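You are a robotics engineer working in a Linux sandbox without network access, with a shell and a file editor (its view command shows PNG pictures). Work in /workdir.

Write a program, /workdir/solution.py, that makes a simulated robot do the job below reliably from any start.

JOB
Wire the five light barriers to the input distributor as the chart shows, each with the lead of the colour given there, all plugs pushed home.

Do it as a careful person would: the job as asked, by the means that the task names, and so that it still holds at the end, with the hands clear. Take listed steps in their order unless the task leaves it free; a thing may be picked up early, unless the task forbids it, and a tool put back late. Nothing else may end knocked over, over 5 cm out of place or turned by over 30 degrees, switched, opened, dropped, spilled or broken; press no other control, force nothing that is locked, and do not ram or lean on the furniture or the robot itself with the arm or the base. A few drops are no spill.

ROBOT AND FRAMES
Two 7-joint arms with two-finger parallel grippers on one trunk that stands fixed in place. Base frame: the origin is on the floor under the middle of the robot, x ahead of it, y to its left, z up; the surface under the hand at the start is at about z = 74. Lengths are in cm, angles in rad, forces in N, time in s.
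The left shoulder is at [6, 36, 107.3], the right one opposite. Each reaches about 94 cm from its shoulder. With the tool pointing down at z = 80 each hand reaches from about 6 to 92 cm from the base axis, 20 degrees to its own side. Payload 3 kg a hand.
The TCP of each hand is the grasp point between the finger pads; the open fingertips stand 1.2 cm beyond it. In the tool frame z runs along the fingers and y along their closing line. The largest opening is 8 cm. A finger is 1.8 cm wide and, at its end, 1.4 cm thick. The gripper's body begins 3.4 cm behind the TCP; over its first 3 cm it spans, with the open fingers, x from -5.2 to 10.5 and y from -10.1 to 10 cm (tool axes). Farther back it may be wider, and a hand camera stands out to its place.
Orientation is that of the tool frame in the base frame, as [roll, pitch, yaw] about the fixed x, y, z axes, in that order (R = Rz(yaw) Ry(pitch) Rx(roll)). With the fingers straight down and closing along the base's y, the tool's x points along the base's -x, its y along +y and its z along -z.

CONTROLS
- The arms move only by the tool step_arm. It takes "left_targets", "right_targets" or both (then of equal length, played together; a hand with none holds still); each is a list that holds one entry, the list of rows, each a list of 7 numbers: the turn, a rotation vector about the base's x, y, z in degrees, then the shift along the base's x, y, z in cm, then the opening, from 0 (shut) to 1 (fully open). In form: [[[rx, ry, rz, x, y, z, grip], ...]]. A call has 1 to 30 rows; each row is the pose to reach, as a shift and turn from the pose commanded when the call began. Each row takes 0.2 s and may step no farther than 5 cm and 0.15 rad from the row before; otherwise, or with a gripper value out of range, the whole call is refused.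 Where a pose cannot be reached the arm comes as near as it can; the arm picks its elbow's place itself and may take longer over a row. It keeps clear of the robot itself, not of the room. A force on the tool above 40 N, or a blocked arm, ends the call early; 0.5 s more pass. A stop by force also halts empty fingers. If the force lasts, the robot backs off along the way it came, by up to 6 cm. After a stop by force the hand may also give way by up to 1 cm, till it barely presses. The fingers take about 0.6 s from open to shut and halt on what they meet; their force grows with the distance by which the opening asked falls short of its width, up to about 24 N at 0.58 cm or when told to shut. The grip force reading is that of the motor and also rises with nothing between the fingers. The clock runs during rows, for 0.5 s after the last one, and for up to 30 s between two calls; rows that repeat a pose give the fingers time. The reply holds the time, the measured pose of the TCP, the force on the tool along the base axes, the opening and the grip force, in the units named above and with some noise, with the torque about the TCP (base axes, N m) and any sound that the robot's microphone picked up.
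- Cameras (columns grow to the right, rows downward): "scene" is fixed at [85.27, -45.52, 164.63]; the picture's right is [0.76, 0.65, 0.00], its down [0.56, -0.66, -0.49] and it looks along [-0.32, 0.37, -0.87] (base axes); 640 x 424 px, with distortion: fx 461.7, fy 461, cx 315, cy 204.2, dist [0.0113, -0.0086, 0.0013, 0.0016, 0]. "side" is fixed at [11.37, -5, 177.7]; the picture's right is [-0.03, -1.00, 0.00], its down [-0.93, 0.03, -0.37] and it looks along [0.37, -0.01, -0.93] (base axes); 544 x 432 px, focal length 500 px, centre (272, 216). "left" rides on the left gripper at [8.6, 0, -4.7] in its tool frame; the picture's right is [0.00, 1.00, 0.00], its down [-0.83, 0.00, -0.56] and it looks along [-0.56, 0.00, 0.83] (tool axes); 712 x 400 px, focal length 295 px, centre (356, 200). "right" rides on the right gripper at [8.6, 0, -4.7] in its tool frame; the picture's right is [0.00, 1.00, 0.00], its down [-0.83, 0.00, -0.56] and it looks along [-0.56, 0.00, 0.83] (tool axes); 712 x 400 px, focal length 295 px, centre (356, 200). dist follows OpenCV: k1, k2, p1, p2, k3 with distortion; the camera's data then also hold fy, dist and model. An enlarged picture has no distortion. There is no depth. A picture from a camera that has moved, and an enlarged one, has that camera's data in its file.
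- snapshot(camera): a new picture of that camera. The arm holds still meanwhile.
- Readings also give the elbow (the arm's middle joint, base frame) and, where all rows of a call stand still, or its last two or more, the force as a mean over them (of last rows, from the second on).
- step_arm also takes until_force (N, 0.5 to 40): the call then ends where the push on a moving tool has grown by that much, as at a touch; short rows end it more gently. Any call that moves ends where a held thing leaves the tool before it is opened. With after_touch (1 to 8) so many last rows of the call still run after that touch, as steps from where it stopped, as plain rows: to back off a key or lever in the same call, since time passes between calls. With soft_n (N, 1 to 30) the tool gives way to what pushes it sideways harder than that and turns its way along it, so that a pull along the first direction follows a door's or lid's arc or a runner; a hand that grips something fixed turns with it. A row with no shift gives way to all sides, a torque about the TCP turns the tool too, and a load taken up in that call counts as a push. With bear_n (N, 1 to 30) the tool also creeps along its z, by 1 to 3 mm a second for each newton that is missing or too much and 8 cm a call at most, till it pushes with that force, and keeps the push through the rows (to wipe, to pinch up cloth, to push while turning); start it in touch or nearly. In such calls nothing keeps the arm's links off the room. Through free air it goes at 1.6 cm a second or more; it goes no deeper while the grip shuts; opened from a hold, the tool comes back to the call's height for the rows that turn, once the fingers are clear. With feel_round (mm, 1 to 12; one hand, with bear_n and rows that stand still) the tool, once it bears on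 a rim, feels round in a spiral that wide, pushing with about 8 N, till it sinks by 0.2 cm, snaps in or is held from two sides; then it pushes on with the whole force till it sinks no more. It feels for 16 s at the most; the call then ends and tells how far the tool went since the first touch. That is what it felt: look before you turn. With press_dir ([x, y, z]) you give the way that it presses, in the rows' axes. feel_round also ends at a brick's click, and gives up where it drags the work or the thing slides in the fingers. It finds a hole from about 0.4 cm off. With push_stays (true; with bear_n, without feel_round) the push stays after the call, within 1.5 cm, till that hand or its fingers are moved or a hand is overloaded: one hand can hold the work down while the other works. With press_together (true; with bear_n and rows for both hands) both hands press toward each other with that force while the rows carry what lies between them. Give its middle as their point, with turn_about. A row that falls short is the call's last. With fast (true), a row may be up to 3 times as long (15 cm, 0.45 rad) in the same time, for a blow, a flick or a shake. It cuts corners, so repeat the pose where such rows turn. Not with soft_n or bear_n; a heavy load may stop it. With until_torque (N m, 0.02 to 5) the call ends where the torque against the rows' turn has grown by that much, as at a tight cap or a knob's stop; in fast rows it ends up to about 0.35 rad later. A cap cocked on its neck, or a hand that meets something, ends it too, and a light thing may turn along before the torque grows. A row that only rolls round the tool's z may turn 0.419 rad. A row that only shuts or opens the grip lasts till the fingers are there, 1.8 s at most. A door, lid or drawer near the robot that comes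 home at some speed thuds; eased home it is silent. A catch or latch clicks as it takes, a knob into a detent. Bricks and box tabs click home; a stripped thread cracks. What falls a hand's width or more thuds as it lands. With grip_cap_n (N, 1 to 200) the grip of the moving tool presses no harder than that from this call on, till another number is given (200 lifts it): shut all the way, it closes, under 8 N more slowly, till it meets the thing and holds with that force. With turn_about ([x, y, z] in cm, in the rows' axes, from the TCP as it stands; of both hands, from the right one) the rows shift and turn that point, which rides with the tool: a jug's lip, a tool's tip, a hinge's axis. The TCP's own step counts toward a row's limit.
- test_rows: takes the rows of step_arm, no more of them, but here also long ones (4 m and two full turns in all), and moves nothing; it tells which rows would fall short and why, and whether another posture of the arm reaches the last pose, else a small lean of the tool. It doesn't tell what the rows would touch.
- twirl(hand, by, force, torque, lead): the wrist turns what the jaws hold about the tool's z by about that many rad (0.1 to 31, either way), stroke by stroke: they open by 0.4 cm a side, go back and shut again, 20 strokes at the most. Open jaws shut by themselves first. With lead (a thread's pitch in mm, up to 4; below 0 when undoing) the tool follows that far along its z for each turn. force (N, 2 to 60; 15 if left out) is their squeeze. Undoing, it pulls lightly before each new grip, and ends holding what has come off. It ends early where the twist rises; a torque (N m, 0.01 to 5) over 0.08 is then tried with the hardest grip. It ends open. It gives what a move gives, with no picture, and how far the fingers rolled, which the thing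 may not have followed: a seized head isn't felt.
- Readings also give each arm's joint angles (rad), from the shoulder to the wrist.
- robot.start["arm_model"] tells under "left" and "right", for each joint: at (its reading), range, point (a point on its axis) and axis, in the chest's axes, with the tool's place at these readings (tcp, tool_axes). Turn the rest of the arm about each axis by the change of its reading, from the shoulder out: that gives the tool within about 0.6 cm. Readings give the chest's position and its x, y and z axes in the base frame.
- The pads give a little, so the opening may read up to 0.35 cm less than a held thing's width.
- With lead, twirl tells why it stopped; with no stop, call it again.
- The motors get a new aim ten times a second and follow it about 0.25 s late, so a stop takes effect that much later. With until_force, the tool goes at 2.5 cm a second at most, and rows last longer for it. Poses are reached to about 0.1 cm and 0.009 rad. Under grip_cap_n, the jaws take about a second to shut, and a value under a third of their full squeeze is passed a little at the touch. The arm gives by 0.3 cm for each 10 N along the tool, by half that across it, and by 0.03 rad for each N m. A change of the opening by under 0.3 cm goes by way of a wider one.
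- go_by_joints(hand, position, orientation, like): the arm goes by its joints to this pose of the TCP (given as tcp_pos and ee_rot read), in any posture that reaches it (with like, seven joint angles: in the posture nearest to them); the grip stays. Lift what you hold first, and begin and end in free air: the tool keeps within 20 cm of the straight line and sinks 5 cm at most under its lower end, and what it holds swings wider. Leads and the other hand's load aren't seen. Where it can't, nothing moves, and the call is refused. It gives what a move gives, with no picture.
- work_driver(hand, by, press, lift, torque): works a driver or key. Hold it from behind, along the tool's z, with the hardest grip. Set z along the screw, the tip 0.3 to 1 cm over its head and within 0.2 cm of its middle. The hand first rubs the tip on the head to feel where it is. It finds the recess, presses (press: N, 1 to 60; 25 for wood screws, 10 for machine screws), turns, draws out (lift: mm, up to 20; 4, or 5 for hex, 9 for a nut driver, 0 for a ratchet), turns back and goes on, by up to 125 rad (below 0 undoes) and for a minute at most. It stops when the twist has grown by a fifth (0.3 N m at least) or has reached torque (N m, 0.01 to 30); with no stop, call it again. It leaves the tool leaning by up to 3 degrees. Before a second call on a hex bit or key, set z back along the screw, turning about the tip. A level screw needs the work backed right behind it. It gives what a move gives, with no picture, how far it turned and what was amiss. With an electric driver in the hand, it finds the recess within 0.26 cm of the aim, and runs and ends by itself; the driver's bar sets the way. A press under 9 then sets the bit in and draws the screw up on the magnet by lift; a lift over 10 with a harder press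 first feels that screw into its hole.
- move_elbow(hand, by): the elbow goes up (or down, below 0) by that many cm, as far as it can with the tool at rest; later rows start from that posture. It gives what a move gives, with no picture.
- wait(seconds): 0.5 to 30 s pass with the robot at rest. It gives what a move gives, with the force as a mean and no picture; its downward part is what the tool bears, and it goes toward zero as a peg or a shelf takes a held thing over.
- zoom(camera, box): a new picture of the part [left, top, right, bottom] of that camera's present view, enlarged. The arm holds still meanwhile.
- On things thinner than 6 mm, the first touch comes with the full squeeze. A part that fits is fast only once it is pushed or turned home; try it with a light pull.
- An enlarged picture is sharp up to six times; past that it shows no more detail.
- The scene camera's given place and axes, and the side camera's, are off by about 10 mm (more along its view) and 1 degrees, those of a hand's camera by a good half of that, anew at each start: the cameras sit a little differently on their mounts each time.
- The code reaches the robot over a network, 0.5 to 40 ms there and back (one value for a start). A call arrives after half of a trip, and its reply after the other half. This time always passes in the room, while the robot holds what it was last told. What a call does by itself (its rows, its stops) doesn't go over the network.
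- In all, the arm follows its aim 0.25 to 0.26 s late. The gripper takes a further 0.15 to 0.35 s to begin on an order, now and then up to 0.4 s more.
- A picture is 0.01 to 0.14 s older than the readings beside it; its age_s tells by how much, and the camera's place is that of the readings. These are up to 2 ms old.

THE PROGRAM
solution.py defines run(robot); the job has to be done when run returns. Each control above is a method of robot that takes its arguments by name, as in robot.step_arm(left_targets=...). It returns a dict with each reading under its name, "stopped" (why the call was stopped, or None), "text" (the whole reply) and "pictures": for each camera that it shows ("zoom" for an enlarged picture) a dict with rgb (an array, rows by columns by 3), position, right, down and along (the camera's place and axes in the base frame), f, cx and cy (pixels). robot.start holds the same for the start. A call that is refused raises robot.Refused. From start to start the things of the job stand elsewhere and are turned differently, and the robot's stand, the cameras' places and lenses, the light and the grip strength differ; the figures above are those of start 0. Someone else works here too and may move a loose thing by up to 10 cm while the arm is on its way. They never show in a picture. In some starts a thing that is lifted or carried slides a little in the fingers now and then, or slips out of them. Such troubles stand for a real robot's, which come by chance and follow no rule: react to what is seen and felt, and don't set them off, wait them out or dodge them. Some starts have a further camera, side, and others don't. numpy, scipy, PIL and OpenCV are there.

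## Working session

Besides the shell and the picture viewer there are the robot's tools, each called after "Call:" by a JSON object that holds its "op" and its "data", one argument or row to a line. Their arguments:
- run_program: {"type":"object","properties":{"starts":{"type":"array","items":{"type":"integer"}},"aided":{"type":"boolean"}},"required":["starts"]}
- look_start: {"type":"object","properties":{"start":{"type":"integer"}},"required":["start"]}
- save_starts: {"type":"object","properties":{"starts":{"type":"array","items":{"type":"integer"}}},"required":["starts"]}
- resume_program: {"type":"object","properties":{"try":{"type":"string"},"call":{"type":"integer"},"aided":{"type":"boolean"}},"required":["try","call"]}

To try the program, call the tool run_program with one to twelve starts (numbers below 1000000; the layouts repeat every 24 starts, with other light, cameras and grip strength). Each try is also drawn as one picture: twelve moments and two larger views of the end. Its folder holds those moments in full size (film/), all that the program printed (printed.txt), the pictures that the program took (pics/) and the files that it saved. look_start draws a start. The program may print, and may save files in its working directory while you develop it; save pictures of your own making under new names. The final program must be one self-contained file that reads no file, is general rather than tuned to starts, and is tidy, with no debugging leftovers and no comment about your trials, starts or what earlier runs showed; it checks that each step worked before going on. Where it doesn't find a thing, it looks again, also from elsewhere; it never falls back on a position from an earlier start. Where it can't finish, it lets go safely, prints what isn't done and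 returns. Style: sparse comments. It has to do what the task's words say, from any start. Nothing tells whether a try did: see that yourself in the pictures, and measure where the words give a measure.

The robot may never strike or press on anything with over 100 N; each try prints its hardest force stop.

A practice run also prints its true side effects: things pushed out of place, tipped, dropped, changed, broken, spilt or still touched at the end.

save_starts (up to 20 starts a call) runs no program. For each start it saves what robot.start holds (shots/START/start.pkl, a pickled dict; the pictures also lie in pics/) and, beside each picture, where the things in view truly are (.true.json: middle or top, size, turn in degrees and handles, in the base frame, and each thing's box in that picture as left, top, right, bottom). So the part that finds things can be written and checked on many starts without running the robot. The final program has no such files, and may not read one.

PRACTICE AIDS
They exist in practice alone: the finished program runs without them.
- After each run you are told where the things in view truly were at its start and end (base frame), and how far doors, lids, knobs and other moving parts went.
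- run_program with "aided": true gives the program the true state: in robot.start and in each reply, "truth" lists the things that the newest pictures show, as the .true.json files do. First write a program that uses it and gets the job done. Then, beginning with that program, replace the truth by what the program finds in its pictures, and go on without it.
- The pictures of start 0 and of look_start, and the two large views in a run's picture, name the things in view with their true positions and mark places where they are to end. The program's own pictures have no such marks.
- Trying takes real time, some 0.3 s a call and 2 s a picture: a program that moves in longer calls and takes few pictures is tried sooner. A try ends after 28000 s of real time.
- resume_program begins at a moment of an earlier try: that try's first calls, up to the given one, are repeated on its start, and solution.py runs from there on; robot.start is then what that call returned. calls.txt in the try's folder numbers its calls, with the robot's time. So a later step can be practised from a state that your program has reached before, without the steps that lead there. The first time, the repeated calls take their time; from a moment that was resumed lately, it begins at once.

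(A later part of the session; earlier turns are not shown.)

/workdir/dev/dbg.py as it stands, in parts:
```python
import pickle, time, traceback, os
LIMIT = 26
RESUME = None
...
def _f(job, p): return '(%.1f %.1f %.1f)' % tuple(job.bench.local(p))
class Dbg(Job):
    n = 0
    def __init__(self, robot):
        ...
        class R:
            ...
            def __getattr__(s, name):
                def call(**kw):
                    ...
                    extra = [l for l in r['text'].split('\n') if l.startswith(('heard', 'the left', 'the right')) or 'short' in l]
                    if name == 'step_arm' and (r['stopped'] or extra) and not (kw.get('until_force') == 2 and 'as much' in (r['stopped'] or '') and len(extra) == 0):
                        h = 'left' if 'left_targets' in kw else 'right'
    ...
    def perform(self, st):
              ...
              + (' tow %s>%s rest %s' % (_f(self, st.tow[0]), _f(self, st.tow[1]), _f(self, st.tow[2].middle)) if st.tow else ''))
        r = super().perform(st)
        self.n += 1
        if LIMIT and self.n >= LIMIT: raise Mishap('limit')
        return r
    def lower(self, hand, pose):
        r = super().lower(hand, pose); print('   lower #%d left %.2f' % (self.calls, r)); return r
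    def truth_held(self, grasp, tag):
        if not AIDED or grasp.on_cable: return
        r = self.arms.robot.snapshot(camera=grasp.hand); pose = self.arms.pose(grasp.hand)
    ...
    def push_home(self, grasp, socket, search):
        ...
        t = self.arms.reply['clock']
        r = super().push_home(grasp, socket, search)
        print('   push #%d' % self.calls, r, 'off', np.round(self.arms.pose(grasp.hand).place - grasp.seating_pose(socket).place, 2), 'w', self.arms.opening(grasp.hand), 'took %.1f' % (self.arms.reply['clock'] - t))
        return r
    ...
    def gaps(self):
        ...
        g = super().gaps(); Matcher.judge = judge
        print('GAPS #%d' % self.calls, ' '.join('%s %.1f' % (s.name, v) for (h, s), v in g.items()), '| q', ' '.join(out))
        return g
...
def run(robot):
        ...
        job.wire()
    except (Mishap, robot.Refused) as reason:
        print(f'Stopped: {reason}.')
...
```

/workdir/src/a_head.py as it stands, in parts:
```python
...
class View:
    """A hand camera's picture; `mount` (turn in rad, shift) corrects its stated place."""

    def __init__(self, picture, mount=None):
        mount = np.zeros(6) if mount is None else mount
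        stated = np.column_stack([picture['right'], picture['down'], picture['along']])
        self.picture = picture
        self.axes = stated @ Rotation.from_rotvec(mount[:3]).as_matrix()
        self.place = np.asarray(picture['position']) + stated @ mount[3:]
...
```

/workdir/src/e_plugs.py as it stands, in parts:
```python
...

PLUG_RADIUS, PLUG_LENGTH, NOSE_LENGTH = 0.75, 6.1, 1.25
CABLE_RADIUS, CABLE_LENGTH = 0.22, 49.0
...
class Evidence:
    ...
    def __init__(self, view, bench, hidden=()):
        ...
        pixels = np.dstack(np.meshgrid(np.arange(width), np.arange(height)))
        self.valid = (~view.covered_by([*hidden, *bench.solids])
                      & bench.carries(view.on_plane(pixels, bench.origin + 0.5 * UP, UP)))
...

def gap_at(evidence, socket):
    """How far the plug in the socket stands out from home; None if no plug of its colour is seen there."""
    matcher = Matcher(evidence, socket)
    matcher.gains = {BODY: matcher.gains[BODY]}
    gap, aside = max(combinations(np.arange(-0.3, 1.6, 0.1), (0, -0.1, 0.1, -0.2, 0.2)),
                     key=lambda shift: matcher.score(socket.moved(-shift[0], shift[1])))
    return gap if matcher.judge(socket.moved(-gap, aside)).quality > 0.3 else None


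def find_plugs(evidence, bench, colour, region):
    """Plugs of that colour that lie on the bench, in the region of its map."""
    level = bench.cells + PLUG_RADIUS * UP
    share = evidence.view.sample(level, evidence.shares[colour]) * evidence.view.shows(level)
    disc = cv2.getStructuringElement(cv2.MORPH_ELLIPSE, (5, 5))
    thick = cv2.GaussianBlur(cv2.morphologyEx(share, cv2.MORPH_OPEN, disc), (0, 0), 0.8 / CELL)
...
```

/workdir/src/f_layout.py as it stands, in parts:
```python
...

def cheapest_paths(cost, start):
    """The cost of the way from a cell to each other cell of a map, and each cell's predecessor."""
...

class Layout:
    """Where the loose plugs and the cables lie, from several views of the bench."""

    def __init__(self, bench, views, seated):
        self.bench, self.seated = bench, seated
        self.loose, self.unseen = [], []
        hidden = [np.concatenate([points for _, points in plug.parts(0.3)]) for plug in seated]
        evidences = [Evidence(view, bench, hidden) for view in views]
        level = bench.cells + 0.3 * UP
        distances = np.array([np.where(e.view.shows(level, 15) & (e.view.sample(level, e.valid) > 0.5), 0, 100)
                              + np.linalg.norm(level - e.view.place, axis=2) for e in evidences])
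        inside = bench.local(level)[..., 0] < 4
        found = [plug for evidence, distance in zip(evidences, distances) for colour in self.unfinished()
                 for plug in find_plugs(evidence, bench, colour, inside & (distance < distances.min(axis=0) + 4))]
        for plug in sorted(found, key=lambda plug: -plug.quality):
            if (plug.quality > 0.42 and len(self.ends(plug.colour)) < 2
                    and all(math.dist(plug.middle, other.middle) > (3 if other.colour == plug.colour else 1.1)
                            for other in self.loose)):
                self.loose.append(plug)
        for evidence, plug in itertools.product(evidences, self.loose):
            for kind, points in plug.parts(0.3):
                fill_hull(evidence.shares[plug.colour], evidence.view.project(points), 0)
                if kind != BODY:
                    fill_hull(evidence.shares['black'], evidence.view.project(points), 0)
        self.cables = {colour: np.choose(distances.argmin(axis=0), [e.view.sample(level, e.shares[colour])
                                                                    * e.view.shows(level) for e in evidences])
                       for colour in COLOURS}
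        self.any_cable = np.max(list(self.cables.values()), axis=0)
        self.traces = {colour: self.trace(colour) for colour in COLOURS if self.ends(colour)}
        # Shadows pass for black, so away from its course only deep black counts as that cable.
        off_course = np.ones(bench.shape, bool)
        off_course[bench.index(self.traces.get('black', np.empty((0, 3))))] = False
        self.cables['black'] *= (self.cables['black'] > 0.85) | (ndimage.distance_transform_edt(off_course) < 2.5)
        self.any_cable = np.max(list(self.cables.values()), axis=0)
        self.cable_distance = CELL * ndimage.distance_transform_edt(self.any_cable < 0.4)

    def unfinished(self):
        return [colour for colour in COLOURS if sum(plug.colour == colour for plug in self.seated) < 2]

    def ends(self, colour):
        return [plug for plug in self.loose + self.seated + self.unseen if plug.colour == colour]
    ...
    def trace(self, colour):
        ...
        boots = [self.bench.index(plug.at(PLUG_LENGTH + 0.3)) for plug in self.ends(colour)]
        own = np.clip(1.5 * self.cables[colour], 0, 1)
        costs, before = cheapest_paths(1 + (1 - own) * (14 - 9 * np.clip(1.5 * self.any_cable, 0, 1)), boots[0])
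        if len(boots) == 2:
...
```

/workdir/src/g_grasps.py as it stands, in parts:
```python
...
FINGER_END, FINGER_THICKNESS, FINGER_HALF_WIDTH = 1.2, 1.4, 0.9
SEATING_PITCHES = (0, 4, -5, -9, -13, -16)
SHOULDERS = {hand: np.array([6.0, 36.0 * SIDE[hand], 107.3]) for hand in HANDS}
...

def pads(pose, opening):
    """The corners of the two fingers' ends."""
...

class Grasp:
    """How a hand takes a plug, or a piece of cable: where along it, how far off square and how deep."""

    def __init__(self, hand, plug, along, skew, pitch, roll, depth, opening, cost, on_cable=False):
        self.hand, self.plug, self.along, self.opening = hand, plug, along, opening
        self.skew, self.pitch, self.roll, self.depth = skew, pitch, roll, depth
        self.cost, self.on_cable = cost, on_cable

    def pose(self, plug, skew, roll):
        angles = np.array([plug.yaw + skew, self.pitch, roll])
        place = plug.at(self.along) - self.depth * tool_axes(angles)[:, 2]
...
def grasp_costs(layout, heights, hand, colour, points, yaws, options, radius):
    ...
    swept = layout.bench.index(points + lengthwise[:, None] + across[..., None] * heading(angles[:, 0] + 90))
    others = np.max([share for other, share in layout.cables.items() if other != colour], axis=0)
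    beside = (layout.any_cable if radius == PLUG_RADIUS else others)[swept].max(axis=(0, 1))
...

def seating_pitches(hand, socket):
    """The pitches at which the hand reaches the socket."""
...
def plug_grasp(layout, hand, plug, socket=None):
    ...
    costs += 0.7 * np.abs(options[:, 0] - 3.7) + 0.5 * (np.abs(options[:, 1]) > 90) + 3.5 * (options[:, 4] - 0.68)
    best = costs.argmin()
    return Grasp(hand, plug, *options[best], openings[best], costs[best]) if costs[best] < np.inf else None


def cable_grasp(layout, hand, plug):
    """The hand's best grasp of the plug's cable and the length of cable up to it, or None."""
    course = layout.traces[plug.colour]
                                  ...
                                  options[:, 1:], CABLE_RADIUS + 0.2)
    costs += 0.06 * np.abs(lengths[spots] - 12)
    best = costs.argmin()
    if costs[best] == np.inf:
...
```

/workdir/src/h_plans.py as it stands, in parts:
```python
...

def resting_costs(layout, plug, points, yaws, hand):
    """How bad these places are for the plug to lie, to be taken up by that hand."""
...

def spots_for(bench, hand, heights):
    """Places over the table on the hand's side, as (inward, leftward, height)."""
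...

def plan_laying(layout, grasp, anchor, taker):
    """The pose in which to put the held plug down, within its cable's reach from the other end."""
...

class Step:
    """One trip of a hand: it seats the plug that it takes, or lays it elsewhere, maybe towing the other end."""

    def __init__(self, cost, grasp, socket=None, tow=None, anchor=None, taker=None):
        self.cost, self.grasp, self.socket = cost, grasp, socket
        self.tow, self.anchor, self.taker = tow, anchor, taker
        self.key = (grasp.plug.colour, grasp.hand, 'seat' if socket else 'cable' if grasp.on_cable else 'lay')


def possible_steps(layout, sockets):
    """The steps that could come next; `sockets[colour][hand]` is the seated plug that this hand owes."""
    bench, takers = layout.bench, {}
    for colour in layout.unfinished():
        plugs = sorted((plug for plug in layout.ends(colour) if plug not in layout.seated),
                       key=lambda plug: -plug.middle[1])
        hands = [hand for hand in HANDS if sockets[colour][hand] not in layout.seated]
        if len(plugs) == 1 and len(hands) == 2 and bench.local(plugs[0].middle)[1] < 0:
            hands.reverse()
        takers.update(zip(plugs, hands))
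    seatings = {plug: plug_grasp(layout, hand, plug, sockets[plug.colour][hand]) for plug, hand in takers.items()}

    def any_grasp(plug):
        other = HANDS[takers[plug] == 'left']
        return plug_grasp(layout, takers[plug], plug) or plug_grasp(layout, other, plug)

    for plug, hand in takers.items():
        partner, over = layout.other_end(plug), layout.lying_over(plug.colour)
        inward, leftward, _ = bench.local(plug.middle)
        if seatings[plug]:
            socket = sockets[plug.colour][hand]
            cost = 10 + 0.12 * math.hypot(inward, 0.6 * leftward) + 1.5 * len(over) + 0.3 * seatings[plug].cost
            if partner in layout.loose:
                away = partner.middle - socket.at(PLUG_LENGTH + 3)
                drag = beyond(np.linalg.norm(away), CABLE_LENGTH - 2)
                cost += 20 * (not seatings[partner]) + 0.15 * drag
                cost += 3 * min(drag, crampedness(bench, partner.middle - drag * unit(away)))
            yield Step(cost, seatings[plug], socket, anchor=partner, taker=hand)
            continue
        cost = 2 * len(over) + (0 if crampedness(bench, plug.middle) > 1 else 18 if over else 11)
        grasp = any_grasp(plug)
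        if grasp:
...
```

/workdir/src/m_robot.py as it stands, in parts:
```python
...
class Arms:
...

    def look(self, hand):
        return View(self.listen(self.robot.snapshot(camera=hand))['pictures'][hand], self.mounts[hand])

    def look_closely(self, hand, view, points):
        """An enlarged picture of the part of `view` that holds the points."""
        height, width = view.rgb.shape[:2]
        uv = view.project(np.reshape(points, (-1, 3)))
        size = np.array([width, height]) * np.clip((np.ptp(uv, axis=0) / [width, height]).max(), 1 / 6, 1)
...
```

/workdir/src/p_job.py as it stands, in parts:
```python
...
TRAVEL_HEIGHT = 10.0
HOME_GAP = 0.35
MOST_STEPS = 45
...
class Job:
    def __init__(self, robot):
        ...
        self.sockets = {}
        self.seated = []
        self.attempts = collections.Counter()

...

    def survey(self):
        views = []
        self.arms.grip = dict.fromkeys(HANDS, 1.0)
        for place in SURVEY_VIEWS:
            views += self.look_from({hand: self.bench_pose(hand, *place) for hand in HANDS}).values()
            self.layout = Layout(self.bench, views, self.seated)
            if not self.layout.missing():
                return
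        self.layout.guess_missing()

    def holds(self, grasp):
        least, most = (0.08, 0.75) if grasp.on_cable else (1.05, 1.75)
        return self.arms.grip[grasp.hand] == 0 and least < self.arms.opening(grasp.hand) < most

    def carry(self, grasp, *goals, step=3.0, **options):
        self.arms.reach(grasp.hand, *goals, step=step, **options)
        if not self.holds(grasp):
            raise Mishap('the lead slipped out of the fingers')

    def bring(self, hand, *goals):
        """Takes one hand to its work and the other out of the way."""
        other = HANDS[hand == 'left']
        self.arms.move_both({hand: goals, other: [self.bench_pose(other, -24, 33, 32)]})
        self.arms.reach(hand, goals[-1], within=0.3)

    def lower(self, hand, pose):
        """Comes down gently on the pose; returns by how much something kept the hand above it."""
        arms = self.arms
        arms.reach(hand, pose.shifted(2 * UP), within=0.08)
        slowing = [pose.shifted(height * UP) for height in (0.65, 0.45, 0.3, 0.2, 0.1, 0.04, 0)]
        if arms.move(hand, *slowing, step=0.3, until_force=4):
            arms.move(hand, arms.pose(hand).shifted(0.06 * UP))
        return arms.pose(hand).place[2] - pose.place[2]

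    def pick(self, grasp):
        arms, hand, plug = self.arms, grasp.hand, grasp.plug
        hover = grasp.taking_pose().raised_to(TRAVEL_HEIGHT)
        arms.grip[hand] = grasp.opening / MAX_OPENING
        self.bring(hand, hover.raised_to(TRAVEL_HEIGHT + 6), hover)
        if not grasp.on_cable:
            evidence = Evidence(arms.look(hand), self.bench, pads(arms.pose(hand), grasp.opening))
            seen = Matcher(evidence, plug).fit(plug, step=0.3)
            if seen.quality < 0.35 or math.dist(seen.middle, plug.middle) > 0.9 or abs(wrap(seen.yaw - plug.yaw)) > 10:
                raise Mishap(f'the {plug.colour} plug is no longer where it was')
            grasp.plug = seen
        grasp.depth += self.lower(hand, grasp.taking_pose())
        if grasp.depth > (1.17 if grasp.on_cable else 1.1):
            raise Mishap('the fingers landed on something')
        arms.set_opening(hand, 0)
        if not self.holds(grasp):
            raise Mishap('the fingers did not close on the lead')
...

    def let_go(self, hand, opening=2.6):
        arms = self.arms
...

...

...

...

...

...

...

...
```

View /workdir/view/m.png

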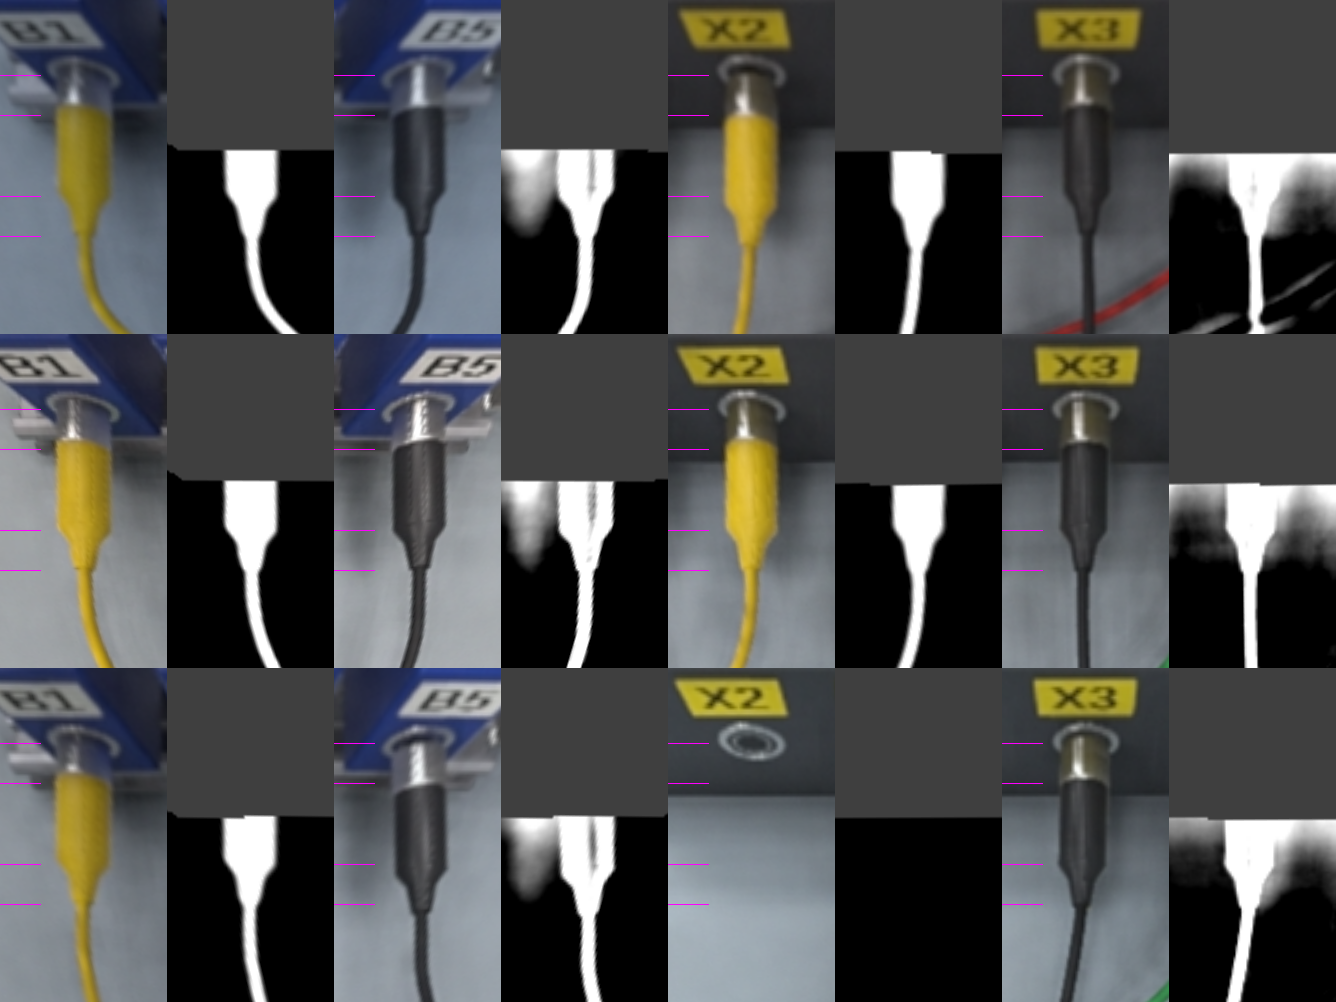

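```bash
cd /workdir; python3 - <<'EOF'
s=open('src/e_plugs.py').read()
a=s.index("def gap_at("); b=s.index("def find_plugs(")
s=s[:a]+'''def gap_at(evidence, socket):
    """How far the plug in the socket stands out from home, by its collar's rear edge; None if it isn't seen there."""
    toward = unit((evidence.view.place - socket.middle) * np.abs(socket.side + UP))
    distances = np.arange(1.6, 4.9, 0.02)
    ridge = grid(socket.tip + 0.68 * toward, -socket.direction, distances, socket.side, np.linspace(-0.35, 0.35, 9))
    profile = evidence.view.sample(ridge).mean(axis=1)
    unlike_body = np.linalg.norm(profile - np.median(profile[distances > 4.1], axis=0), axis=1)
    edge = ndimage.gaussian_filter1d(unlike_body, 4, order=1)[distances < 4.0].argmin()
    gap = distances[edge] - COLLAR_END
    plug = socket.moved(-gap)
    return gap if Matcher(evidence, plug).judge(plug).quality > 0.25 else None


'''+s[b:]
s=s.replace("PLUG_RADIUS, PLUG_LENGTH, NOSE_LENGTH = 0.75, 6.1, 1.25","PLUG_RADIUS, PLUG_LENGTH, NOSE_LENGTH, COLLAR_END = 0.75, 6.1, 1.25, 2.45")
open('src/e_plugs.py','w').write(s)
EOF
dev/build.sh dev/dbg.py; cd dev; cat > t10.py <<'EOF'
from t9 import *
import re
for run in sorted(glob.glob('/workdir/runs/%s*'%sys.argv[1])):
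    r=os.path.basename(run)
    calls=[int(x) for x in re.findall(r'GAPS #(\d+)',open(run+'/printed.txt').read())]
    for call in calls if '31' in r else calls[:1]+calls[1:][-1:]:
        b,S,V=gapviews(r,call); out=[]
        for h in HANDS:
            e=Evidence(V[h],b)
            for c in S:
                g=gap_at(e,S[c][h]); out.append('  -  ' if g is None else '%5.2f'%g)
        print(r[4:],call,' '.join(out))
EOF
python3 t10.py 013
```

```text
start15 203  0.17  0.01   -     -     -    0.03 -0.01   -   -0.03   -  
start15 355  0.13  0.03  0.05  0.07  0.05  0.05 -0.01  0.03 -0.03  0.05
start17 110   -    0.07   -     -     -     -     -     -   -0.03   -  
start17 300  0.01  0.03  0.01 -0.03 -0.03  0.05 -0.01 -0.05 -0.03 -0.03
start26 295 -0.05 -0.07 -0.01 -0.05 -0.03  0.03 -0.01 -0.01  0.01  0.03
start27 118   -     -     -     -     -     -     -     -   -0.09   -  
start27 386  0.03 -0.01 -0.01 -0.01 -0.01 -0.01 -0.09 -0.03 -0.07 -0.03
start28 332  0.01 -0.07 -0.03  0.05 -0.01  0.05  0.13 -0.05  0.07  0.05
start29 210 -0.01   -   -0.03   -     -    0.33   -   -0.09 -0.01   -  
start29 448  0.03 -0.01 -0.03   -    0.01  0.37  0.11 -0.05 -0.37 -0.01
start30 132   -     -     -     -     -    0.01   -     -     -     -  
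start30 339  0.01 -0.03  0.01 -0.01 -0.03  0.03 -0.01 -0.01 -0.01  0.03
start31 71   -     -     -     -     -     -     -     -     -     -  
start31 153   -     -     -     -     -     -   -0.07   -     -     -  
start31 260   -   -0.01   -     -   -0.01   -   -0.03   -   -0.07 -0.03
start31 296   -   -0.01 -0.01   -   -0.01   -   -0.05   -   -0.05 -0.03
start31 351  0.05   -    0.05   -   -0.03   -    0.43   -   -0.07 -0.05
start31 362  0.01   -    0.07   -   -0.01   -    0.47   -   -0.05 -0.05
start31 392  0.03   -    0.07   -    0.31   -    0.51   -   -0.01  0.15
start31 406  0.05   -    0.07   -    0.29   -    0.45   -   -0.07  0.11
start31 433  0.05   -    0.19   -    0.31   -    0.53   -   -0.05  0.17
start31 445  0.01   -   -0.01   -    0.29   -    0.47   -   -0.07  0.13
start31 458  0.07   -   -0.01   -    0.35   -    0.49   -   -0.05  0.15
start31 470  0.03   -    0.01   -    0.31   -    0.01   -   -0.03  0.17
start31 493  0.05   -     -     -    0.33   -   -0.03   -   -0.03  0.15
start31 504  0.05   -     -     -    0.35   -   -0.03   -   -0.07 -0.05
start31 522   -     -     -     -    0.31   -   -0.03   -   -0.05 -0.03
start31 550  0.29   -     -     -    0.35   -   -0.01   -   -0.07 -0.03
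start31 561  0.03   -     -     -    0.33   -   -0.05   -   -0.09 -0.05
start31 575  0.05   -     -     -    0.35   -   -0.01   -   -0.05  0.05
start31 610  0.05   -   -0.03   -    0.33   -   -0.03   -   -0.07 -0.01
start31 647  0.03   -   -0.03   -    0.31   -    0.01 -0.07 -0.05  0.03
```

```bash
cd /workdir; cp -r src /tmp/src_v2; python3 - <<'EOF'
def sub(f,a,b,n=1):
    s=open(f).read(); assert a in s,(f,a); open(f,'w').write(s.replace(a,b,n))
def between(f,a,b,new):
    s=open(f).read(); i=s.index(a); j=s.index(b,i) if b else len(s); open(f,'w').write(s[:i]+new+s[j:])
A='src/a_head.py'
sub(A,'''    """A hand camera's picture; `mount` (turn in rad, shift) corrects its stated place."""

    def __init__(self, picture, mount=None):''','''    """A hand camera's picture; `mount` (turn in rad, shift) corrects its stated place, `pads` stand in it."""

    def __init__(self, picture, mount=None, pads=()):''')
sub(A,"        self.picture = picture\n","        self.picture, self.pads = picture, pads\n")
E='src/e_plugs.py'
sub(E,"[*hidden, *bench.solids]","[*hidden, *view.pads, *bench.solids]")
M='src/m_robot.py'
between(M,"    def look(self, hand):","    def look_closely",'''    def look(self, hand):
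        pose, inner = self.pose(hand), self.opening(hand) / 2 - 0.15
        pads = [box_corners(pose.place, pose.axes, (-1.2, 1.2), (side * inner, side * (inner + 2)), (-2, 1.45))
                for side in (-1, 1)]
        return View(self.listen(self.robot.snapshot(camera=hand))['pictures'][hand], self.mounts[hand], pads)

''')
G='src/g_grasps.py'
between(G,"def pads(pose","class Grasp:","")

L='src/f_layout.py'
between(L,"class Layout:","    def unfinished(self):",'''class Layout:
    """Where the loose plugs and the cables lie, each part of the bench taken from its steepest view."""

    def __init__(self, bench, views, seated):
        self.bench, self.seated = bench, seated
        self.loose, self.unseen = [], []
        hidden = [np.concatenate([points for _, points in plug.parts(0.3)]) for plug in seated]
        evidences = [Evidence(view, bench, hidden) for view in views]
        level = bench.cells + 0.3 * UP
        slants = np.array([np.where(e.view.shows(level, 15) & (e.view.sample(level, e.valid) > 0.5), 0, 9)
                           + flat_distance(level, e.view.place) / (e.view.place[2] - TABLE)
                           + 0.01 * (e.view.place[2] - TABLE) for e in evidences])
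        self.find_loose(evidences, (slants < slants.min(axis=0) + 0.1) & (bench.local(level)[..., 0] < 4))
        for evidence, plug in itertools.product(evidences, self.loose):
            for kind, points in plug.parts(0.3):
                fill_hull(evidence.shares[plug.colour], evidence.view.project(points), 0)
                if kind != BODY:
                    fill_hull(evidence.shares['black'], evidence.view.project(points), 0)
        self.cables = {colour: np.choose(slants.argmin(axis=0), [e.view.sample(level, e.shares[colour])
                                                                 * e.view.shows(level) for e in evidences])
                       for colour in COLOURS}
        self.traces = {colour: self.trace(colour) for colour in COLOURS if self.ends(colour)}
        self.mend_black()
        self.any_cable = np.max(list(self.cables.values()), axis=0)
        self.foreign = {colour: np.max([share for other, share in self.cables.items() if other != colour], axis=0)
                        for colour in COLOURS}
        self.room = {colour: CELL * ndimage.distance_transform_edt(self.foreign[colour] < 0.4) for colour in COLOURS}
        self.aloft = np.max([np.zeros(bench.shape)] + [self.cables[plug.colour] * (
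            flat_distance(level, plug.at(PLUG_LENGTH)) < ARCH_LENGTH) for plug in seated], axis=0)

    def find_loose(self, evidences, regions):
        found = [plug for evidence, region in zip(evidences, regions) for colour in self.unfinished()
                 for plug in find_plugs(evidence, self.bench, colour, region)]
        for plug in sorted(found, key=lambda plug: -plug.quality):
            if (plug.quality > 0.42 and len(self.ends(plug.colour)) < 2
                    and all(math.dist(plug.middle, other.middle) > (3 if other.colour == plug.colour else 1.1)
                            for other in self.loose)):
                self.loose.append(plug)

    def mend_black(self):
        """Shadows pass for black, so off its course only deep black is that cable; over noses it can't be seen."""
        course, fronts = np.zeros((2, *self.bench.shape), np.uint8)
        course[self.bench.index(self.traces.get('black', np.empty((0, 3))))] = 1
        for plug in self.loose:
            self.bench.draw(fronts, np.concatenate([points for _, points in plug.parts()[:2]]), 1)
        near = ndimage.distance_transform_edt(course == 0)
        black = self.cables['black']
        self.cables['black'] = np.maximum(black * ((black > 0.85) | (near < 2.5)), fronts * (near < 1.5))

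''')
sub(L,"(14 - 9 * np.clip(1.5 * self.any_cable, 0, 1)), boots[0])","(14 - 9 * hidden), boots[0])")
sub(L,"        own = np.clip(1.5 * self.cables[colour], 0, 1)\n","        own, hidden = np.clip(1.5 * np.array([self.cables[colour], np.max(list(self.cables.values()), axis=0)]), 0, 1)\n")
sub(L,"def cheapest_paths(","# A seated plug's cable may still be off the table this far from it.\nARCH_LENGTH = 16.0\n\n\ndef cheapest_paths(")

between(G,"class Grasp:","    def pose(self, plug, skew",'''class Grasp:
    """How a hand takes a plug, or a piece of cable: where along it, how far off square and how deep."""

    def __init__(self, hand, plug, along, skew, pitch, roll, depth, opening, cost=0.0, on_cable=False):
        self.hand, self.plug, self.along, self.opening = hand, plug, along, opening
        self.skew, self.pitch, self.roll, self.depth = skew, pitch, roll, depth
        self.cost, self.on_cable = cost, on_cable
        self.tangled = cost >= TANGLE_COST

''')
sub(G,"SEATING_PITCHES = (","TANGLE_COST = 10.0\nSEATING_PITCHES = (")
between(G,"    others = np.max([share","def seating_pitches",'''    foreign = layout.foreign[colour][swept]
    beside = (layout.any_cable[swept] if radius == PLUG_RADIUS else foreign).max(axis=(0, 1))
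    on_top = foreign[:, 11:14].min(axis=1).max(axis=0)
    costs = (arm_strain(hand, places, angles)[0] + 2.3 * slant + 0.04 * np.abs(pitch) + 0.06 * np.abs(roll)
             + 1.5 * beyond(0.6, body) + np.where(fingers < 0.46, 5, 0.5) * beyond(beside, 0.2)
             + TANGLE_COST * (layout.aloft[swept].max(axis=(0, 1)) > 0.35))
    own_side = SIDE[hand] * layout.bench.local(points)[:, 1] > -OVERREACH
    return np.where(own_side & (body > 0.2) & (fingers > 0.02) & (on_top < 0.4), costs, np.inf), openings


''')
sub(G,"TANGLE_COST = 10.0\n","TANGLE_COST = 10.0\nOVERREACH = 13.0\n")
sub(G,"    best = costs.argmin()\n    return Grasp(hand, plug,","""    stations = np.arange(-0.6, 4.4, 0.1)
    crossed = stations[layout.foreign[plug.colour][layout.bench.index(plug.at(stations[:, None]))] > 0.5]
    costs += TANGLE_COST * (options[:, 0] > min(crossed, default=np.inf))
    best = costs.argmin()
    return Grasp(hand, plug,""")
sub(G,"def cable_grasp(layout, hand, plug):","def cable_grasp(layout, hand, plug, spoilt):")
sub(G,'''"""The hand's best grasp of the plug's cable and the length of cable up to it, or None."""''','''"""The hand's best grasp of the plug's cable, away from spoilt places, and the cable's length up to it."""''')
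sub(G,"    costs += 0.06 * np.abs(lengths[spots] - 12)\n","    costs += 0.06 * np.abs(lengths[spots] - 12) + sum(1.5 * beyond(3, flat_distance(course[spots], place)) for place in spoilt)\n")

H='src/h_plans.py'
between(H,"def resting_costs(","def spots_for(",'''def distance_to(points, course):
    return flat_distance(np.asarray(points)[..., None, :], course).min(axis=-1)


def resting_costs(layout, plug, points, yaws, hand):
    """How bad these places are for the plug to lie, to be taken up by that hand."""
    bench = layout.bench
    inward, leftward, _ = np.moveaxis(bench.local(points), -1, 0)
    lengthwise = points + np.array([-1.5, 0, 1.7, 3.5])[:, None, None] * heading(yaws)
    room = (layout.room[plug.colour][bench.index(lengthwise)] + np.array([0.7, 0, 0.7, 1.7])[:, None]).min(axis=0)
    costs = (crampedness(bench, points) + 0.3 * beyond(inward, -16.0) + beyond(-inward, 24.0)
             + 0.04 * beyond(28.0, np.abs(leftward)) + beyond(np.abs(leftward), 38.0)
             + beyond(-SIDE[hand] * leftward, OVERREACH - 4) + (1.5 if layout.seated else 0.5) * beyond(3.3, room))
    for other in layout.loose:
        if other.colour != plug.colour:
            costs = costs + 1.2 * beyond(6.0, flat_distance(points, other.middle))
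    angles = np.column_stack([yaws, np.zeros((len(yaws), 2))])
    return costs + np.minimum(arm_strain(hand, points, angles)[0], 4)


''')
between(H,"def plan_laying(","class Step:",'''def laying_poses(layout, grasp, points, yaws):
    """Places and yaws of the hand that holds the plug at these points and yaws, and their costs."""
    angles = np.column_stack([yaws + 180 * (abs(grasp.skew) > 90), np.full((len(yaws), 2), [grasp.pitch, grasp.roll])])
    places = points + (3.5 - grasp.along) * heading(yaws) - (grasp.depth + 0.1) * tool_axes(angles)[..., 2]
    strain, hand_yaws = arm_strain(grasp.hand, places, angles)
    body, fingers = clearances(layout.bench, layout.heights(grasp.plug), places, angles, np.full(len(yaws), 3.0))
    return places, hand_yaws, np.minimum(strain, 100) + 50 * ((body < 0.3) | (fingers < 0.02))


def plan_laying(layout, grasp, anchor, taker):
    """The pose in which to put the held plug down, within its cable's reach from the other end."""
    bench = layout.bench
    spots = spots_for(bench, grasp.hand, [PLUG_RADIUS])
    turns = np.repeat(bench.yaw + SIDE[taker] * np.array([0, 30, 60, 90]), len(spots))
    points = np.tile(bench.world(spots), (4, 1))
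    places, yaws, costs = laying_poses(layout, grasp, points, turns)
    costs += resting_costs(layout, grasp.plug, points, turns, taker)
    if anchor is not None:
        tails, boot = points - 6 * heading(turns), anchor.at(PLUG_LENGTH + 3)
        distance = flat_distance(tails, boot)
        costs += (0.08 * beyond(38, distance) + 3 * beyond(distance, 39)
                  + 0.012 * np.abs(wrap(yaw_of(tails - boot) - turns)))
        cables = np.linspace(boot, tails, 20, axis=1)
        for other in layout.loose:
            if other.colour != grasp.plug.colour:
                costs += 0.5 * beyond(3.5, flat_distance(cables, other.middle).min(axis=1))
    best = costs.argmin()
    return Pose(places[best], yaws[best], grasp.pitch, grasp.roll)


def plan_sliding(layout, grasp, taker):
    """The pose to which the held plug is best slid along the table, out from among the cables."""
    plug, bench = grasp.plug, layout.bench
    bearings, lengths = combinations(range(0, 360, 20), np.arange(1.5, 12, 1.5)).T
    points = plug.middle + lengths[:, None] * heading(bearings)
    turns = np.full(len(points), plug.yaw)
    places, yaws, costs = laying_poses(layout, grasp, points, turns)
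    blocked = (layout.heights(plug)[bench.index(points + 3.5 * plug.direction)] > 0) * 50
    costs = np.maximum.accumulate((costs + blocked).reshape(18, -1), axis=1).ravel()
    arches = bench.cells[layout.aloft > 0.4]
    if len(arches):
        dragged = (distance_to(points, arches[::4]) < 1.5).reshape(18, -1).cumsum(axis=1).ravel()
        costs += 0.25 * dragged * lengths
    costs += resting_costs(layout, plug, points, turns, taker) + 0.15 * beyond(lengths, 5) + 0.5 * beyond(4, lengths)
    best = costs.argmin()
    return Pose(places[best], yaws[best], grasp.pitch, grasp.roll)


def seated_course(socket, partner):
    """Roughly how a cable will lie from that socket to its other plug, which it may have to drag along."""
    share = np.linspace(0, 1, 30)[:, None]
    start, end = socket.at(PLUG_LENGTH), partner.at(PLUG_LENGTH)
    for slack in np.arange(-30, 30):
        tail = end + beyond(-slack, 0) * unit(start - 12 * socket.direction - end)
        handle = 10 + beyond(slack, 0)
        course = ((1 - share) ** 3 * start + 3 * (1 - share) ** 2 * share * (start - handle * socket.direction)
                  + 3 * (1 - share) * share ** 2 * (tail - handle * partner.direction) + share ** 3 * tail)
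        if slack > -20 and flat_distance(course[1:], course[:-1]).sum() > CABLE_LENGTH - 2:
            break
    return course


def seating_cost(layout, grasp, socket):
    """Low for a plug that is in the way of others, high where its cable would come to lie on other plugs."""
    plug, bench, partner = grasp.plug, layout.bench, layout.other_end(grasp.plug)
    inward, leftward, _ = bench.local(plug.middle)
    cost = 10 + 0.12 * math.hypot(inward, 0.6 * leftward) + 1.5 * len(layout.lying_over(plug.colour)) + 0.3 * grasp.cost
    course = seated_course(socket, partner or plug)
    way = np.linspace(plug.middle, socket.at(14), 20)
    for other in layout.loose:
        if other.colour != plug.colour:
            cost += 1.6 * beyond(5.5, distance_to(other.at(2.5), course[:21])) + 0.5 * beyond(4, distance_to(other.middle, way))
    drag = flat_distance(course[-1], partner.at(PLUG_LENGTH)) if partner in layout.loose else 0
    if drag > 1:
        rest = course[-1] + 3 * partner.direction
        cost += 0.15 * drag + 3 * min(drag, crampedness(bench, rest))
        cost += 1.5 * beyond(3.5, layout.room[plug.colour][bench.index(rest)]) * bool(layout.seated)
    return cost


''')
between(H,"class Step:",None,'''class Step:
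    """One trip of a hand: it seats the plug that it takes, or lays it elsewhere, maybe towing the other end."""

    def __init__(self, cost, grasp, socket=None, tow=None, anchor=None, taker=None):
        self.cost, self.grasp, self.socket = cost, grasp, socket
        self.tow, self.anchor, self.taker = tow, anchor, taker
        kind = 'seat' if socket else 'cable' if grasp.on_cable else 'tow' if tow else 'lay'
        self.key = (grasp.plug.colour, grasp.hand, kind)


def share_out(layout, sockets):
    """The hand that is to seat each loose plug."""
    takers = {}
    for colour in layout.unfinished():
        plugs = sorted((plug for plug in layout.ends(colour) if plug not in layout.seated),
                       key=lambda plug: -plug.middle[1])
        hands = [hand for hand in HANDS if sockets[colour][hand] not in layout.seated]
        if len(plugs) == 1 and len(hands) == 2 and layout.bench.local(plugs[0].middle)[1] < 0:
            hands.reverse()
        takers.update(zip(plugs, hands))
    return takers


def freeing_steps(layout, plug, takers, spoilt):
    """Steps that bring a plug to where it can be taken: by itself, by the lead's other plug or by the cable."""
    def any_grasp(end):
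        grasps = [grasp for hand in HANDS if (grasp := plug_grasp(layout, hand, end))]
        return min(grasps, key=lambda grasp: grasp.cost + 3 * (grasp.hand != takers[end]), default=None)

    hand, partner, over = takers[plug], layout.other_end(plug), layout.lying_over(plug.colour)
    cost = 2 * len(over) + (0 if crampedness(layout.bench, plug.middle) > 1 else 18 if over else 11)
    grasp = any_grasp(plug)
    if grasp:
        yield Step(cost + 0.5 * grasp.cost, grasp, anchor=partner, taker=hand)
    grasp = partner in layout.loose and any_grasp(partner)
    if grasp and not grasp.tangled:
        tow = plan_tow(layout, grasp, plug, CABLE_LENGTH + 2 * PLUG_LENGTH - 3.5 - grasp.along, hand)
        if tow:
            yield Step(cost + 1 + 0.5 * grasp.cost, grasp, tow=tow, anchor=tow[2], taker=takers[partner])
    for puller in HANDS:
        grasp, length = cable_grasp(layout, puller, plug, spoilt) or (None, None)
        tow = grasp and not grasp.tangled and plan_tow(layout, grasp, plug, length + PLUG_LENGTH - 3.5, hand)
        if tow:
            yield Step(cost + 5 + 0.5 * grasp.cost + crampedness(layout.bench, tow[2].middle), grasp, tow=tow)


def possible_steps(layout, sockets, spoilt):
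    """The steps that could come next; `sockets[colour][hand]` is where that hand has a plug to put."""
    takers = share_out(layout, sockets)
    grasps = {plug: plug_grasp(layout, hand, plug, sockets[plug.colour][hand]) for plug, hand in takers.items()}
    ready = [plug for plug, grasp in grasps.items() if grasp and not grasp.tangled]
    for plug, hand in takers.items():
        if plug in ready:
            partner, socket = layout.other_end(plug), sockets[plug.colour][hand]
            cost = seating_cost(layout, grasps[plug], socket) + 20 * (partner in takers and partner not in ready)
            yield Step(cost, grasps[plug], socket)
        if plug not in ready or sum(flat_distance(plug.middle, place) < 3 for place in spoilt) > 1:
            yield from freeing_steps(layout, plug, takers, spoilt)
''')

P='src/p_job.py'
between(P,"    def survey(self):","    def holds(",'''    def survey(self):
        views = []
        self.arms.grip = dict.fromkeys(HANDS, 1.0)
        for place in SURVEY_VIEWS:
            views += self.look_from({hand: self.bench_pose(hand, *place) for hand in HANDS}).values()
            self.layout = Layout(self.bench, views, self.seated)
            if not self.layout.missing():
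                break
        return views

    def look_down_on(self, hand, point):
        """A view from as straight above the point as the arm allows, which shows raised cables in their true place."""
        inward, leftward, _ = self.bench.local(point)
        for back, pitch in itertools.product((0, 3, 6, 10, 15), (18, 12)):
            camera = self.bench.world([min(inward, -4) - back, np.clip(leftward, -38, 35), 20])
            angles = np.array([self.bench.yaw, pitch - 1.5 * back, 0])
            pose = Pose(camera - tool_axes(angles) @ CAMERA_PLACE, *angles)
            if arm_strain(hand, pose.place, angles)[0] < np.inf:
                break
        self.bring(hand, pose, within=3.0)
        return self.arms.look(hand)

    def choose_step(self):
        """Plans from a survey, then again with a close look at the place that the best step would grasp."""
        views, studied = self.survey(), []
        missing = self.layout.missing()
        while self.layout.missing() == missing:
            self.layout.guess_missing()
            step = min(possible_steps(self.layout, self.sockets, self.spoilt), default=None,
                       key=lambda step: step.cost + 3 * self.attempts[step.key])
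            if not step or len(studied) > 3 or any(flat_distance(step.grasp.plug.middle, place) < 4 for place in studied):
                return step
            studied.append(step.grasp.plug.middle)
            views.append(self.look_down_on(step.grasp.hand, studied[-1]))
            self.layout = Layout(self.bench, views, self.seated)
            missing = [colour for colour in missing if colour in self.layout.missing()]
        return None

''')
between(P,"    def carry(self","    def press_in(",'''    def carry(self, grasp, *goals, step=3.0, **options):
        """Moves what the hand holds; once leads are plugged in, a snag ends the move."""
        self.arms.reach(grasp.hand, *goals, step=step, **({'until_force': 5} if self.seated else {}), **options)
        if not self.holds(grasp):
            raise Mishap('the lead slipped out of the fingers')

    def bring(self, hand, *goals, within=0.3):
        """Takes one hand to its work and the other out of the way."""
        other = HANDS[hand == 'left']
        self.arms.move_both({hand: goals, other: [self.bench_pose(other, -24, 33, 32)]}, rest=1)
        self.arms.reach(hand, goals[-1], within=within)

    def lower(self, hand, pose):
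        """Comes down gently on the pose; returns by how much something kept the hand above it."""
        arms = self.arms
        arms.reach(hand, pose.shifted(2 * UP), within=0.08)
        slowing = [pose.shifted(height * UP) for height in (0.65, 0.45, 0.3, 0.2, 0.1, 0.04, 0)]
        touched = arms.move(hand, *slowing, step=0.3, until_force=4)
        if not touched and arms.pose(hand).place[2] > pose.place[2] + 0.07:
            touched = arms.move(hand, pose, step=0.05, until_force=4)
        if touched:
            arms.move(hand, arms.pose(hand).shifted(0.06 * UP))
        return arms.pose(hand).place[2] - pose.place[2]

    def pick(self, grasp):
        arms, hand, plug = self.arms, grasp.hand, grasp.plug
        hover = grasp.taking_pose().raised_to(TRAVEL_HEIGHT)
        arms.grip[hand] = grasp.opening / MAX_OPENING
        self.bring(hand, hover.raised_to(TRAVEL_HEIGHT + 3), hover)
        if not grasp.on_cable and not grasp.tangled:
            seen = Matcher(Evidence(arms.look(hand), self.bench), plug).fit(plug, step=0.3)
            if seen.quality < 0.45 * plug.quality or math.dist(seen.middle, plug.middle) > 1.0:
                raise Mishap(f'the {plug.colour} plug is no longer where it was')
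        grasp.depth += self.lower(hand, grasp.taking_pose())
        if grasp.depth > (1.17 if grasp.on_cable else 1.12):
            raise Mishap('the fingers landed on something')
        arms.set_opening(hand, 0)
        if not self.holds(grasp):
            raise Mishap('the fingers did not close on the lead')

    def let_go(self, hand, opening=2.6):
        arms = self.arms
        if arms.grip[hand] == 0:
            arms.set_opening(hand, opening)
        pose = arms.pose(hand)
        arms.move(hand, pose.raised_to(max(TRAVEL_HEIGHT + 4, pose.place[2] - TABLE)), step=2.5)

    def lift(self, grasp):
        here = self.arms.pose(grasp.hand)
        if here.place[2] < TABLE + TRAVEL_HEIGHT - 1:
            self.carry(grasp, here.raised_to(TRAVEL_HEIGHT), step=2.0)

    def lay_down(self, grasp, pose):
        self.lift(grasp)
        self.carry(grasp, pose.raised_to(TRAVEL_HEIGHT))
        self.lower(grasp.hand, pose)

    def slide_clear(self, step):
        """Moves a plug out from among cables, close over the table so that none is lifted with it."""
        grasp, pose = step.grasp, plan_sliding(self.layout, step.grasp, step.taker)
        here = self.arms.pose(grasp.hand)
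        height = here.place[2] - TABLE + 0.6
        self.carry(grasp, here.raised_to(height), pose.raised_to(height), step=1.0)
        self.arms.move(grasp.hand, pose, step=0.1, until_force=4)

    def tow(self, step):
        grasp = step.grasp
        yaw, pitch, roll = self.arms.pose(grasp.hand).angles
        start, end = (Pose(place, np.clip(yaw, *yaw_of(place - SHOULDERS[grasp.hand]) + np.array([-95, 95])), pitch, roll)
                      for place in step.tow[:2])
        self.lift(grasp)
        self.carry(grasp, start.raised_to(max(TRAVEL_HEIGHT, start.place[2] - TABLE)), start)
        self.carry(grasp, end, step=1.5)

    def push_home(self, grasp, socket, force, search):
        """Feels the held plug into its socket from just before it; tells whether it snapped home."""
        arms, hand = self.arms, grasp.hand
        arms.sounds.discard('snap')
        arms.move(hand, grasp.seating_pose(socket).shifted(-0.3 * socket.direction), step=0.2, until_force=2)
        arms.stay(hand, 4, bear_n=force, feel_round=search, press_dir=socket.direction.tolist())
        return 'snap' in arms.sounds and self.holds(grasp)

    def seat(self, grasp, socket):
        def before(distance):
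            return grasp.seating_pose(socket).shifted(-(NOSE_LENGTH + distance) * socket.direction)

        self.lift(grasp)
        self.carry(grasp, before(11).raised_to(TRAVEL_HEIGHT))
        self.carry(grasp, before(2.6).raised_to(TRAVEL_HEIGHT - 2), before(2.6), step=2.0)
        pitch = grasp.pitch
        for force, search in ((15, 5), (17, 6), (18, 9), (18, 12)):
            self.carry(grasp, before(1.1), within=0.06, step=0.7)
            if self.push_home(grasp, socket, force, search):
                self.seated.append(socket)
                return
            # A plug that has tilted in the fingers finds the hole at another height of the hand, and jams there.
            here = self.arms.pose(grasp.hand)
            self.carry(grasp, here.shifted(-1.5 * socket.direction), step=0.5)
            drop = grasp.seating_pose(socket).place[2] - here.place[2]
            grasp.pitch = min(grasp.pitch + math.degrees(drop / grasp.along), pitch + 12, 8)
        self.carry(grasp, before(4))
        grasp.pitch = pitch
        raise Mishap(f'the {socket.colour} plug did not snap into {socket.name}')

''')
between(P,"    def perform(self","    def finish(self",'''    def perform(self, step):
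        """Tells whether the step went as planned."""
        grasp, hand = step.grasp, step.grasp.hand
        try:
            self.pick(grasp)
            if step.socket:
                self.seat(grasp, step.socket)
            elif grasp.tangled:
                self.slide_clear(step)
            else:
                if step.tow:
                    self.tow(step)
                self.lay_down(grasp, self.arms.pose(hand).raised_to(1.6) if grasp.on_cable
                              else plan_laying(self.layout, grasp, step.anchor, step.taker))
            return True
        except Mishap as mishap:
            print(f'Trying again: {mishap}.')
            self.spoilt.append(grasp.plug.middle)
            self.put_back(grasp)
            return False
        finally:
            self.attempts[step.key] += 1
            self.let_go(hand)

    def put_back(self, grasp):
        """Takes what the hand still holds back to where it came from, or failing that straight down."""
        arms, hand = self.arms, grasp.hand
        try:
            if self.holds(grasp) and arms.pose(hand).place[2] > TABLE + 3:
                self.lay_down(grasp, grasp.taking_pose().shifted(0.1 * UP))
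        except Mishap:
            if self.holds(grasp):
                arms.move(hand, arms.pose(hand).raised_to(2.0), step=0.3, until_force=4)

    def gaps(self):
        """For each hand and socket that shows its plug, how far that stands out from home."""
        self.arms.grip, gaps = dict.fromkeys(HANDS, 1.0), {}
        for back, aside in ((2, 0), (4, 3), (1, -2)):
            views = self.look_from({hand: Pose(row.centre + self.bench.axes @ [-back, aside, 17], row.yaw)
                                    for hand, row in self.bench.rows.items()})
            for hand, view in views.items():
                evidence = Evidence(view, self.bench)
                for socket in (sockets[hand] for sockets in self.sockets.values()):
                    if (gap := gap_at(evidence, socket)) is not None:
                        gaps.setdefault((hand, socket), gap)
            if {socket for _, socket in gaps} >= set(self.seated):
                break
        return gaps

    def inspect(self):
        """Finds which plugs are in their sockets, presses in those that may not be home and tells if all ten are."""
        for last in (False, False, True):
            gaps = self.gaps()
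            self.proud = [(hand, socket, gap) for (hand, socket), gap in gaps.items()
                          if gap > HOME_GAP or socket not in self.seated]
            self.seated = [socket for _, socket in gaps]
            self.arms.sounds.clear()
            if last or not self.proud:
                break
            for hand, socket, gap in self.proud:
                self.press_in(hand, socket, gap)
        return len(self.seated) == 10 and not self.proud

    def wire(self):
        for _ in range(MOST_STEPS):
            try:
                step = len(self.seated) < 10 and self.choose_step()
                smooth = step and self.perform(step) and 'pop' not in self.arms.sounds
                if not smooth and self.inspect():
                    return
            except Mishap as mishap:
                print(f'Trying again: {mishap}.')
                for hand in HANDS:
                    self.let_go(hand)

''')
sub(P,'''        undone = [f'{socket.colour} lead to {socket.name}' for sockets in self.sockets.values()
                  for socket in sockets.values() if socket not in self.seated]
        print('Not done: ' + (', '.join(undone) or 'all wiring') if len(self.seated) < 10 else 'All ten plugs are home.')''',
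'''        home = set(self.seated) - {socket for _, socket, _ in self.proud}
        undone = [f'{socket.colour} lead to {socket.name}' for sockets in self.sockets.values()
                  for socket in sockets.values() if socket not in home]
        print('All ten plugs are home.' if len(home) == 10 else f'Not done: {", ".join(undone) or "all wiring"}.')''')
sub(P,"        self.seated = []\n","        self.seated, self.proud, self.spoilt = [], [], []\n")
sub(P,"HOME_GAP = 0.35","HOME_GAP = 0.22")
sub(P,"0.6, 2.4, 0)","0.6, 2.4)")

D='dev/dbg.py'
between(D,"    def survey(self):","    def perform(",'''    def show(self, tag):
        L = self.layout
        print(tag, '#%d t=%.0f' % (self.calls, self.arms.reply['clock']), ' '.join('%s(%.0f,%.0f,%.0f|%.2f)' % (p.colour[:3], *self.bench.local(p.middle)[:2], p.yaw, p.quality) for p in sorted(L.loose, key=lambda p: p.colour)), 'MISSING %s' % L.missing() if L.missing() else '')
    def survey(self):
        self.state()
        v = super().survey(); self.show('SURVEY')
        return v
    def look_down_on(self, hand, point):
        v = super().look_down_on(hand, point); print('   close #%d' % self.calls, _f(self, point), 'from', _f(self, v.place))
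        return v
    def choose_step(self):
        st = super().choose_step()
        if not st: self.show('NO STEP')
        self.n += 1
        if LIMIT and self.n > LIMIT: raise Stop()
        return st
''')
sub(D,"""        r = super().perform(st)
        self.n += 1
        if LIMIT and self.n >= LIMIT: raise Mishap('limit')
        return r
""","        return super().perform(st)\n")
sub(D,"class Dbg(Job):","class Stop(Exception): pass\nclass Dbg(Job):")
sub(D,"except (Mishap, robot.Refused) as reason:","except (Mishap, Stop, robot.Refused) as reason:")
sub(D,"def push_home(self, grasp, socket, search):","def push_home(self, grasp, socket, force, search):")
sub(D,"super().push_home(grasp, socket, search)","super().push_home(grasp, socket, force, search)")
sub(D,"'took %.1f' % (self.arms.reply['clock'] - t))","'pitch %.1f' % grasp.pitch)")
sub(D,"""    def pick(self, grasp):
        super().pick(grasp); self.truth_held(grasp, 'lifted')
""","")
sub(D,"' '.join('%s %.1f' % (s.name, v) for (h, s), v in g.items()), '| q', ' '.join(out))","' '.join('%s %.2f' % (s.name, v) for (h, s), v in g.items()), '| least q', min([o for o in out if float(o) > 0.1] or ['-']))")
sub(D,"and not (kw.get('until_force') == 2","and 'heard: snap' not in extra and not (kw.get('until_force') == 2")
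sub(D,"r = super().lower(hand, pose); print('   lower #%d left %.2f' % (self.calls, r)); return r","r = super().lower(hand, pose)\n        if abs(r) > 0.12: print('   lower #%d left %.2f' % (self.calls, r))\n        return r")
sub(D,"LIMIT = 26","LIMIT = 24")
EOF
dev/build.sh dev/dbg.py; cat dev/t5.py dev/t6.py
```

```text
import sys,time; sys.path.insert(0,'dev')
from u import *
from core import *
ims=[];LS={}
for s in range(24):
    d=data(s); b=Bench(d['rows']); t=time.time()
    L=Layout(b,[d['views']['survey_'+h] for h in HANDS],[])

    if s in (1,3,7,9,10,14,19,20,21,22,23,4): ims.append(draw_layout(L))
    LS[s]=L
pickle.dump(LS,open('/tmp/layouts.pkl','wb'))
montage(ims,3,'view/m.png')
import sys,time; sys.path.insert(0,'dev')
from u import *
from core import *
LS=pickle.load(open('/tmp/layouts.pkl','rb'))
for s,L in LS.items():
    t=time.time(); S=sorted(possible_steps(L,sockets_of(L.bench)),key=lambda s:s.cost); t=time.time()-t
    st=S[0]; lay=''
    if not st.socket and not st.grasp.on_cable:
        p=plan_laying(L,st.grasp,st.anchor,st.taker); lay='lay %s %.0f'%(L.bench.local(p.place).round()[:2],p.angles[0])
    print(s,'%.1fs'%t,'seats',sum(bool(x.socket) for x in S),describe(L,st),lay,{c[:3]:[o[:3] for o in L.lying_over(c)] for c in COLOURS if L.lying_over(c)})
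```

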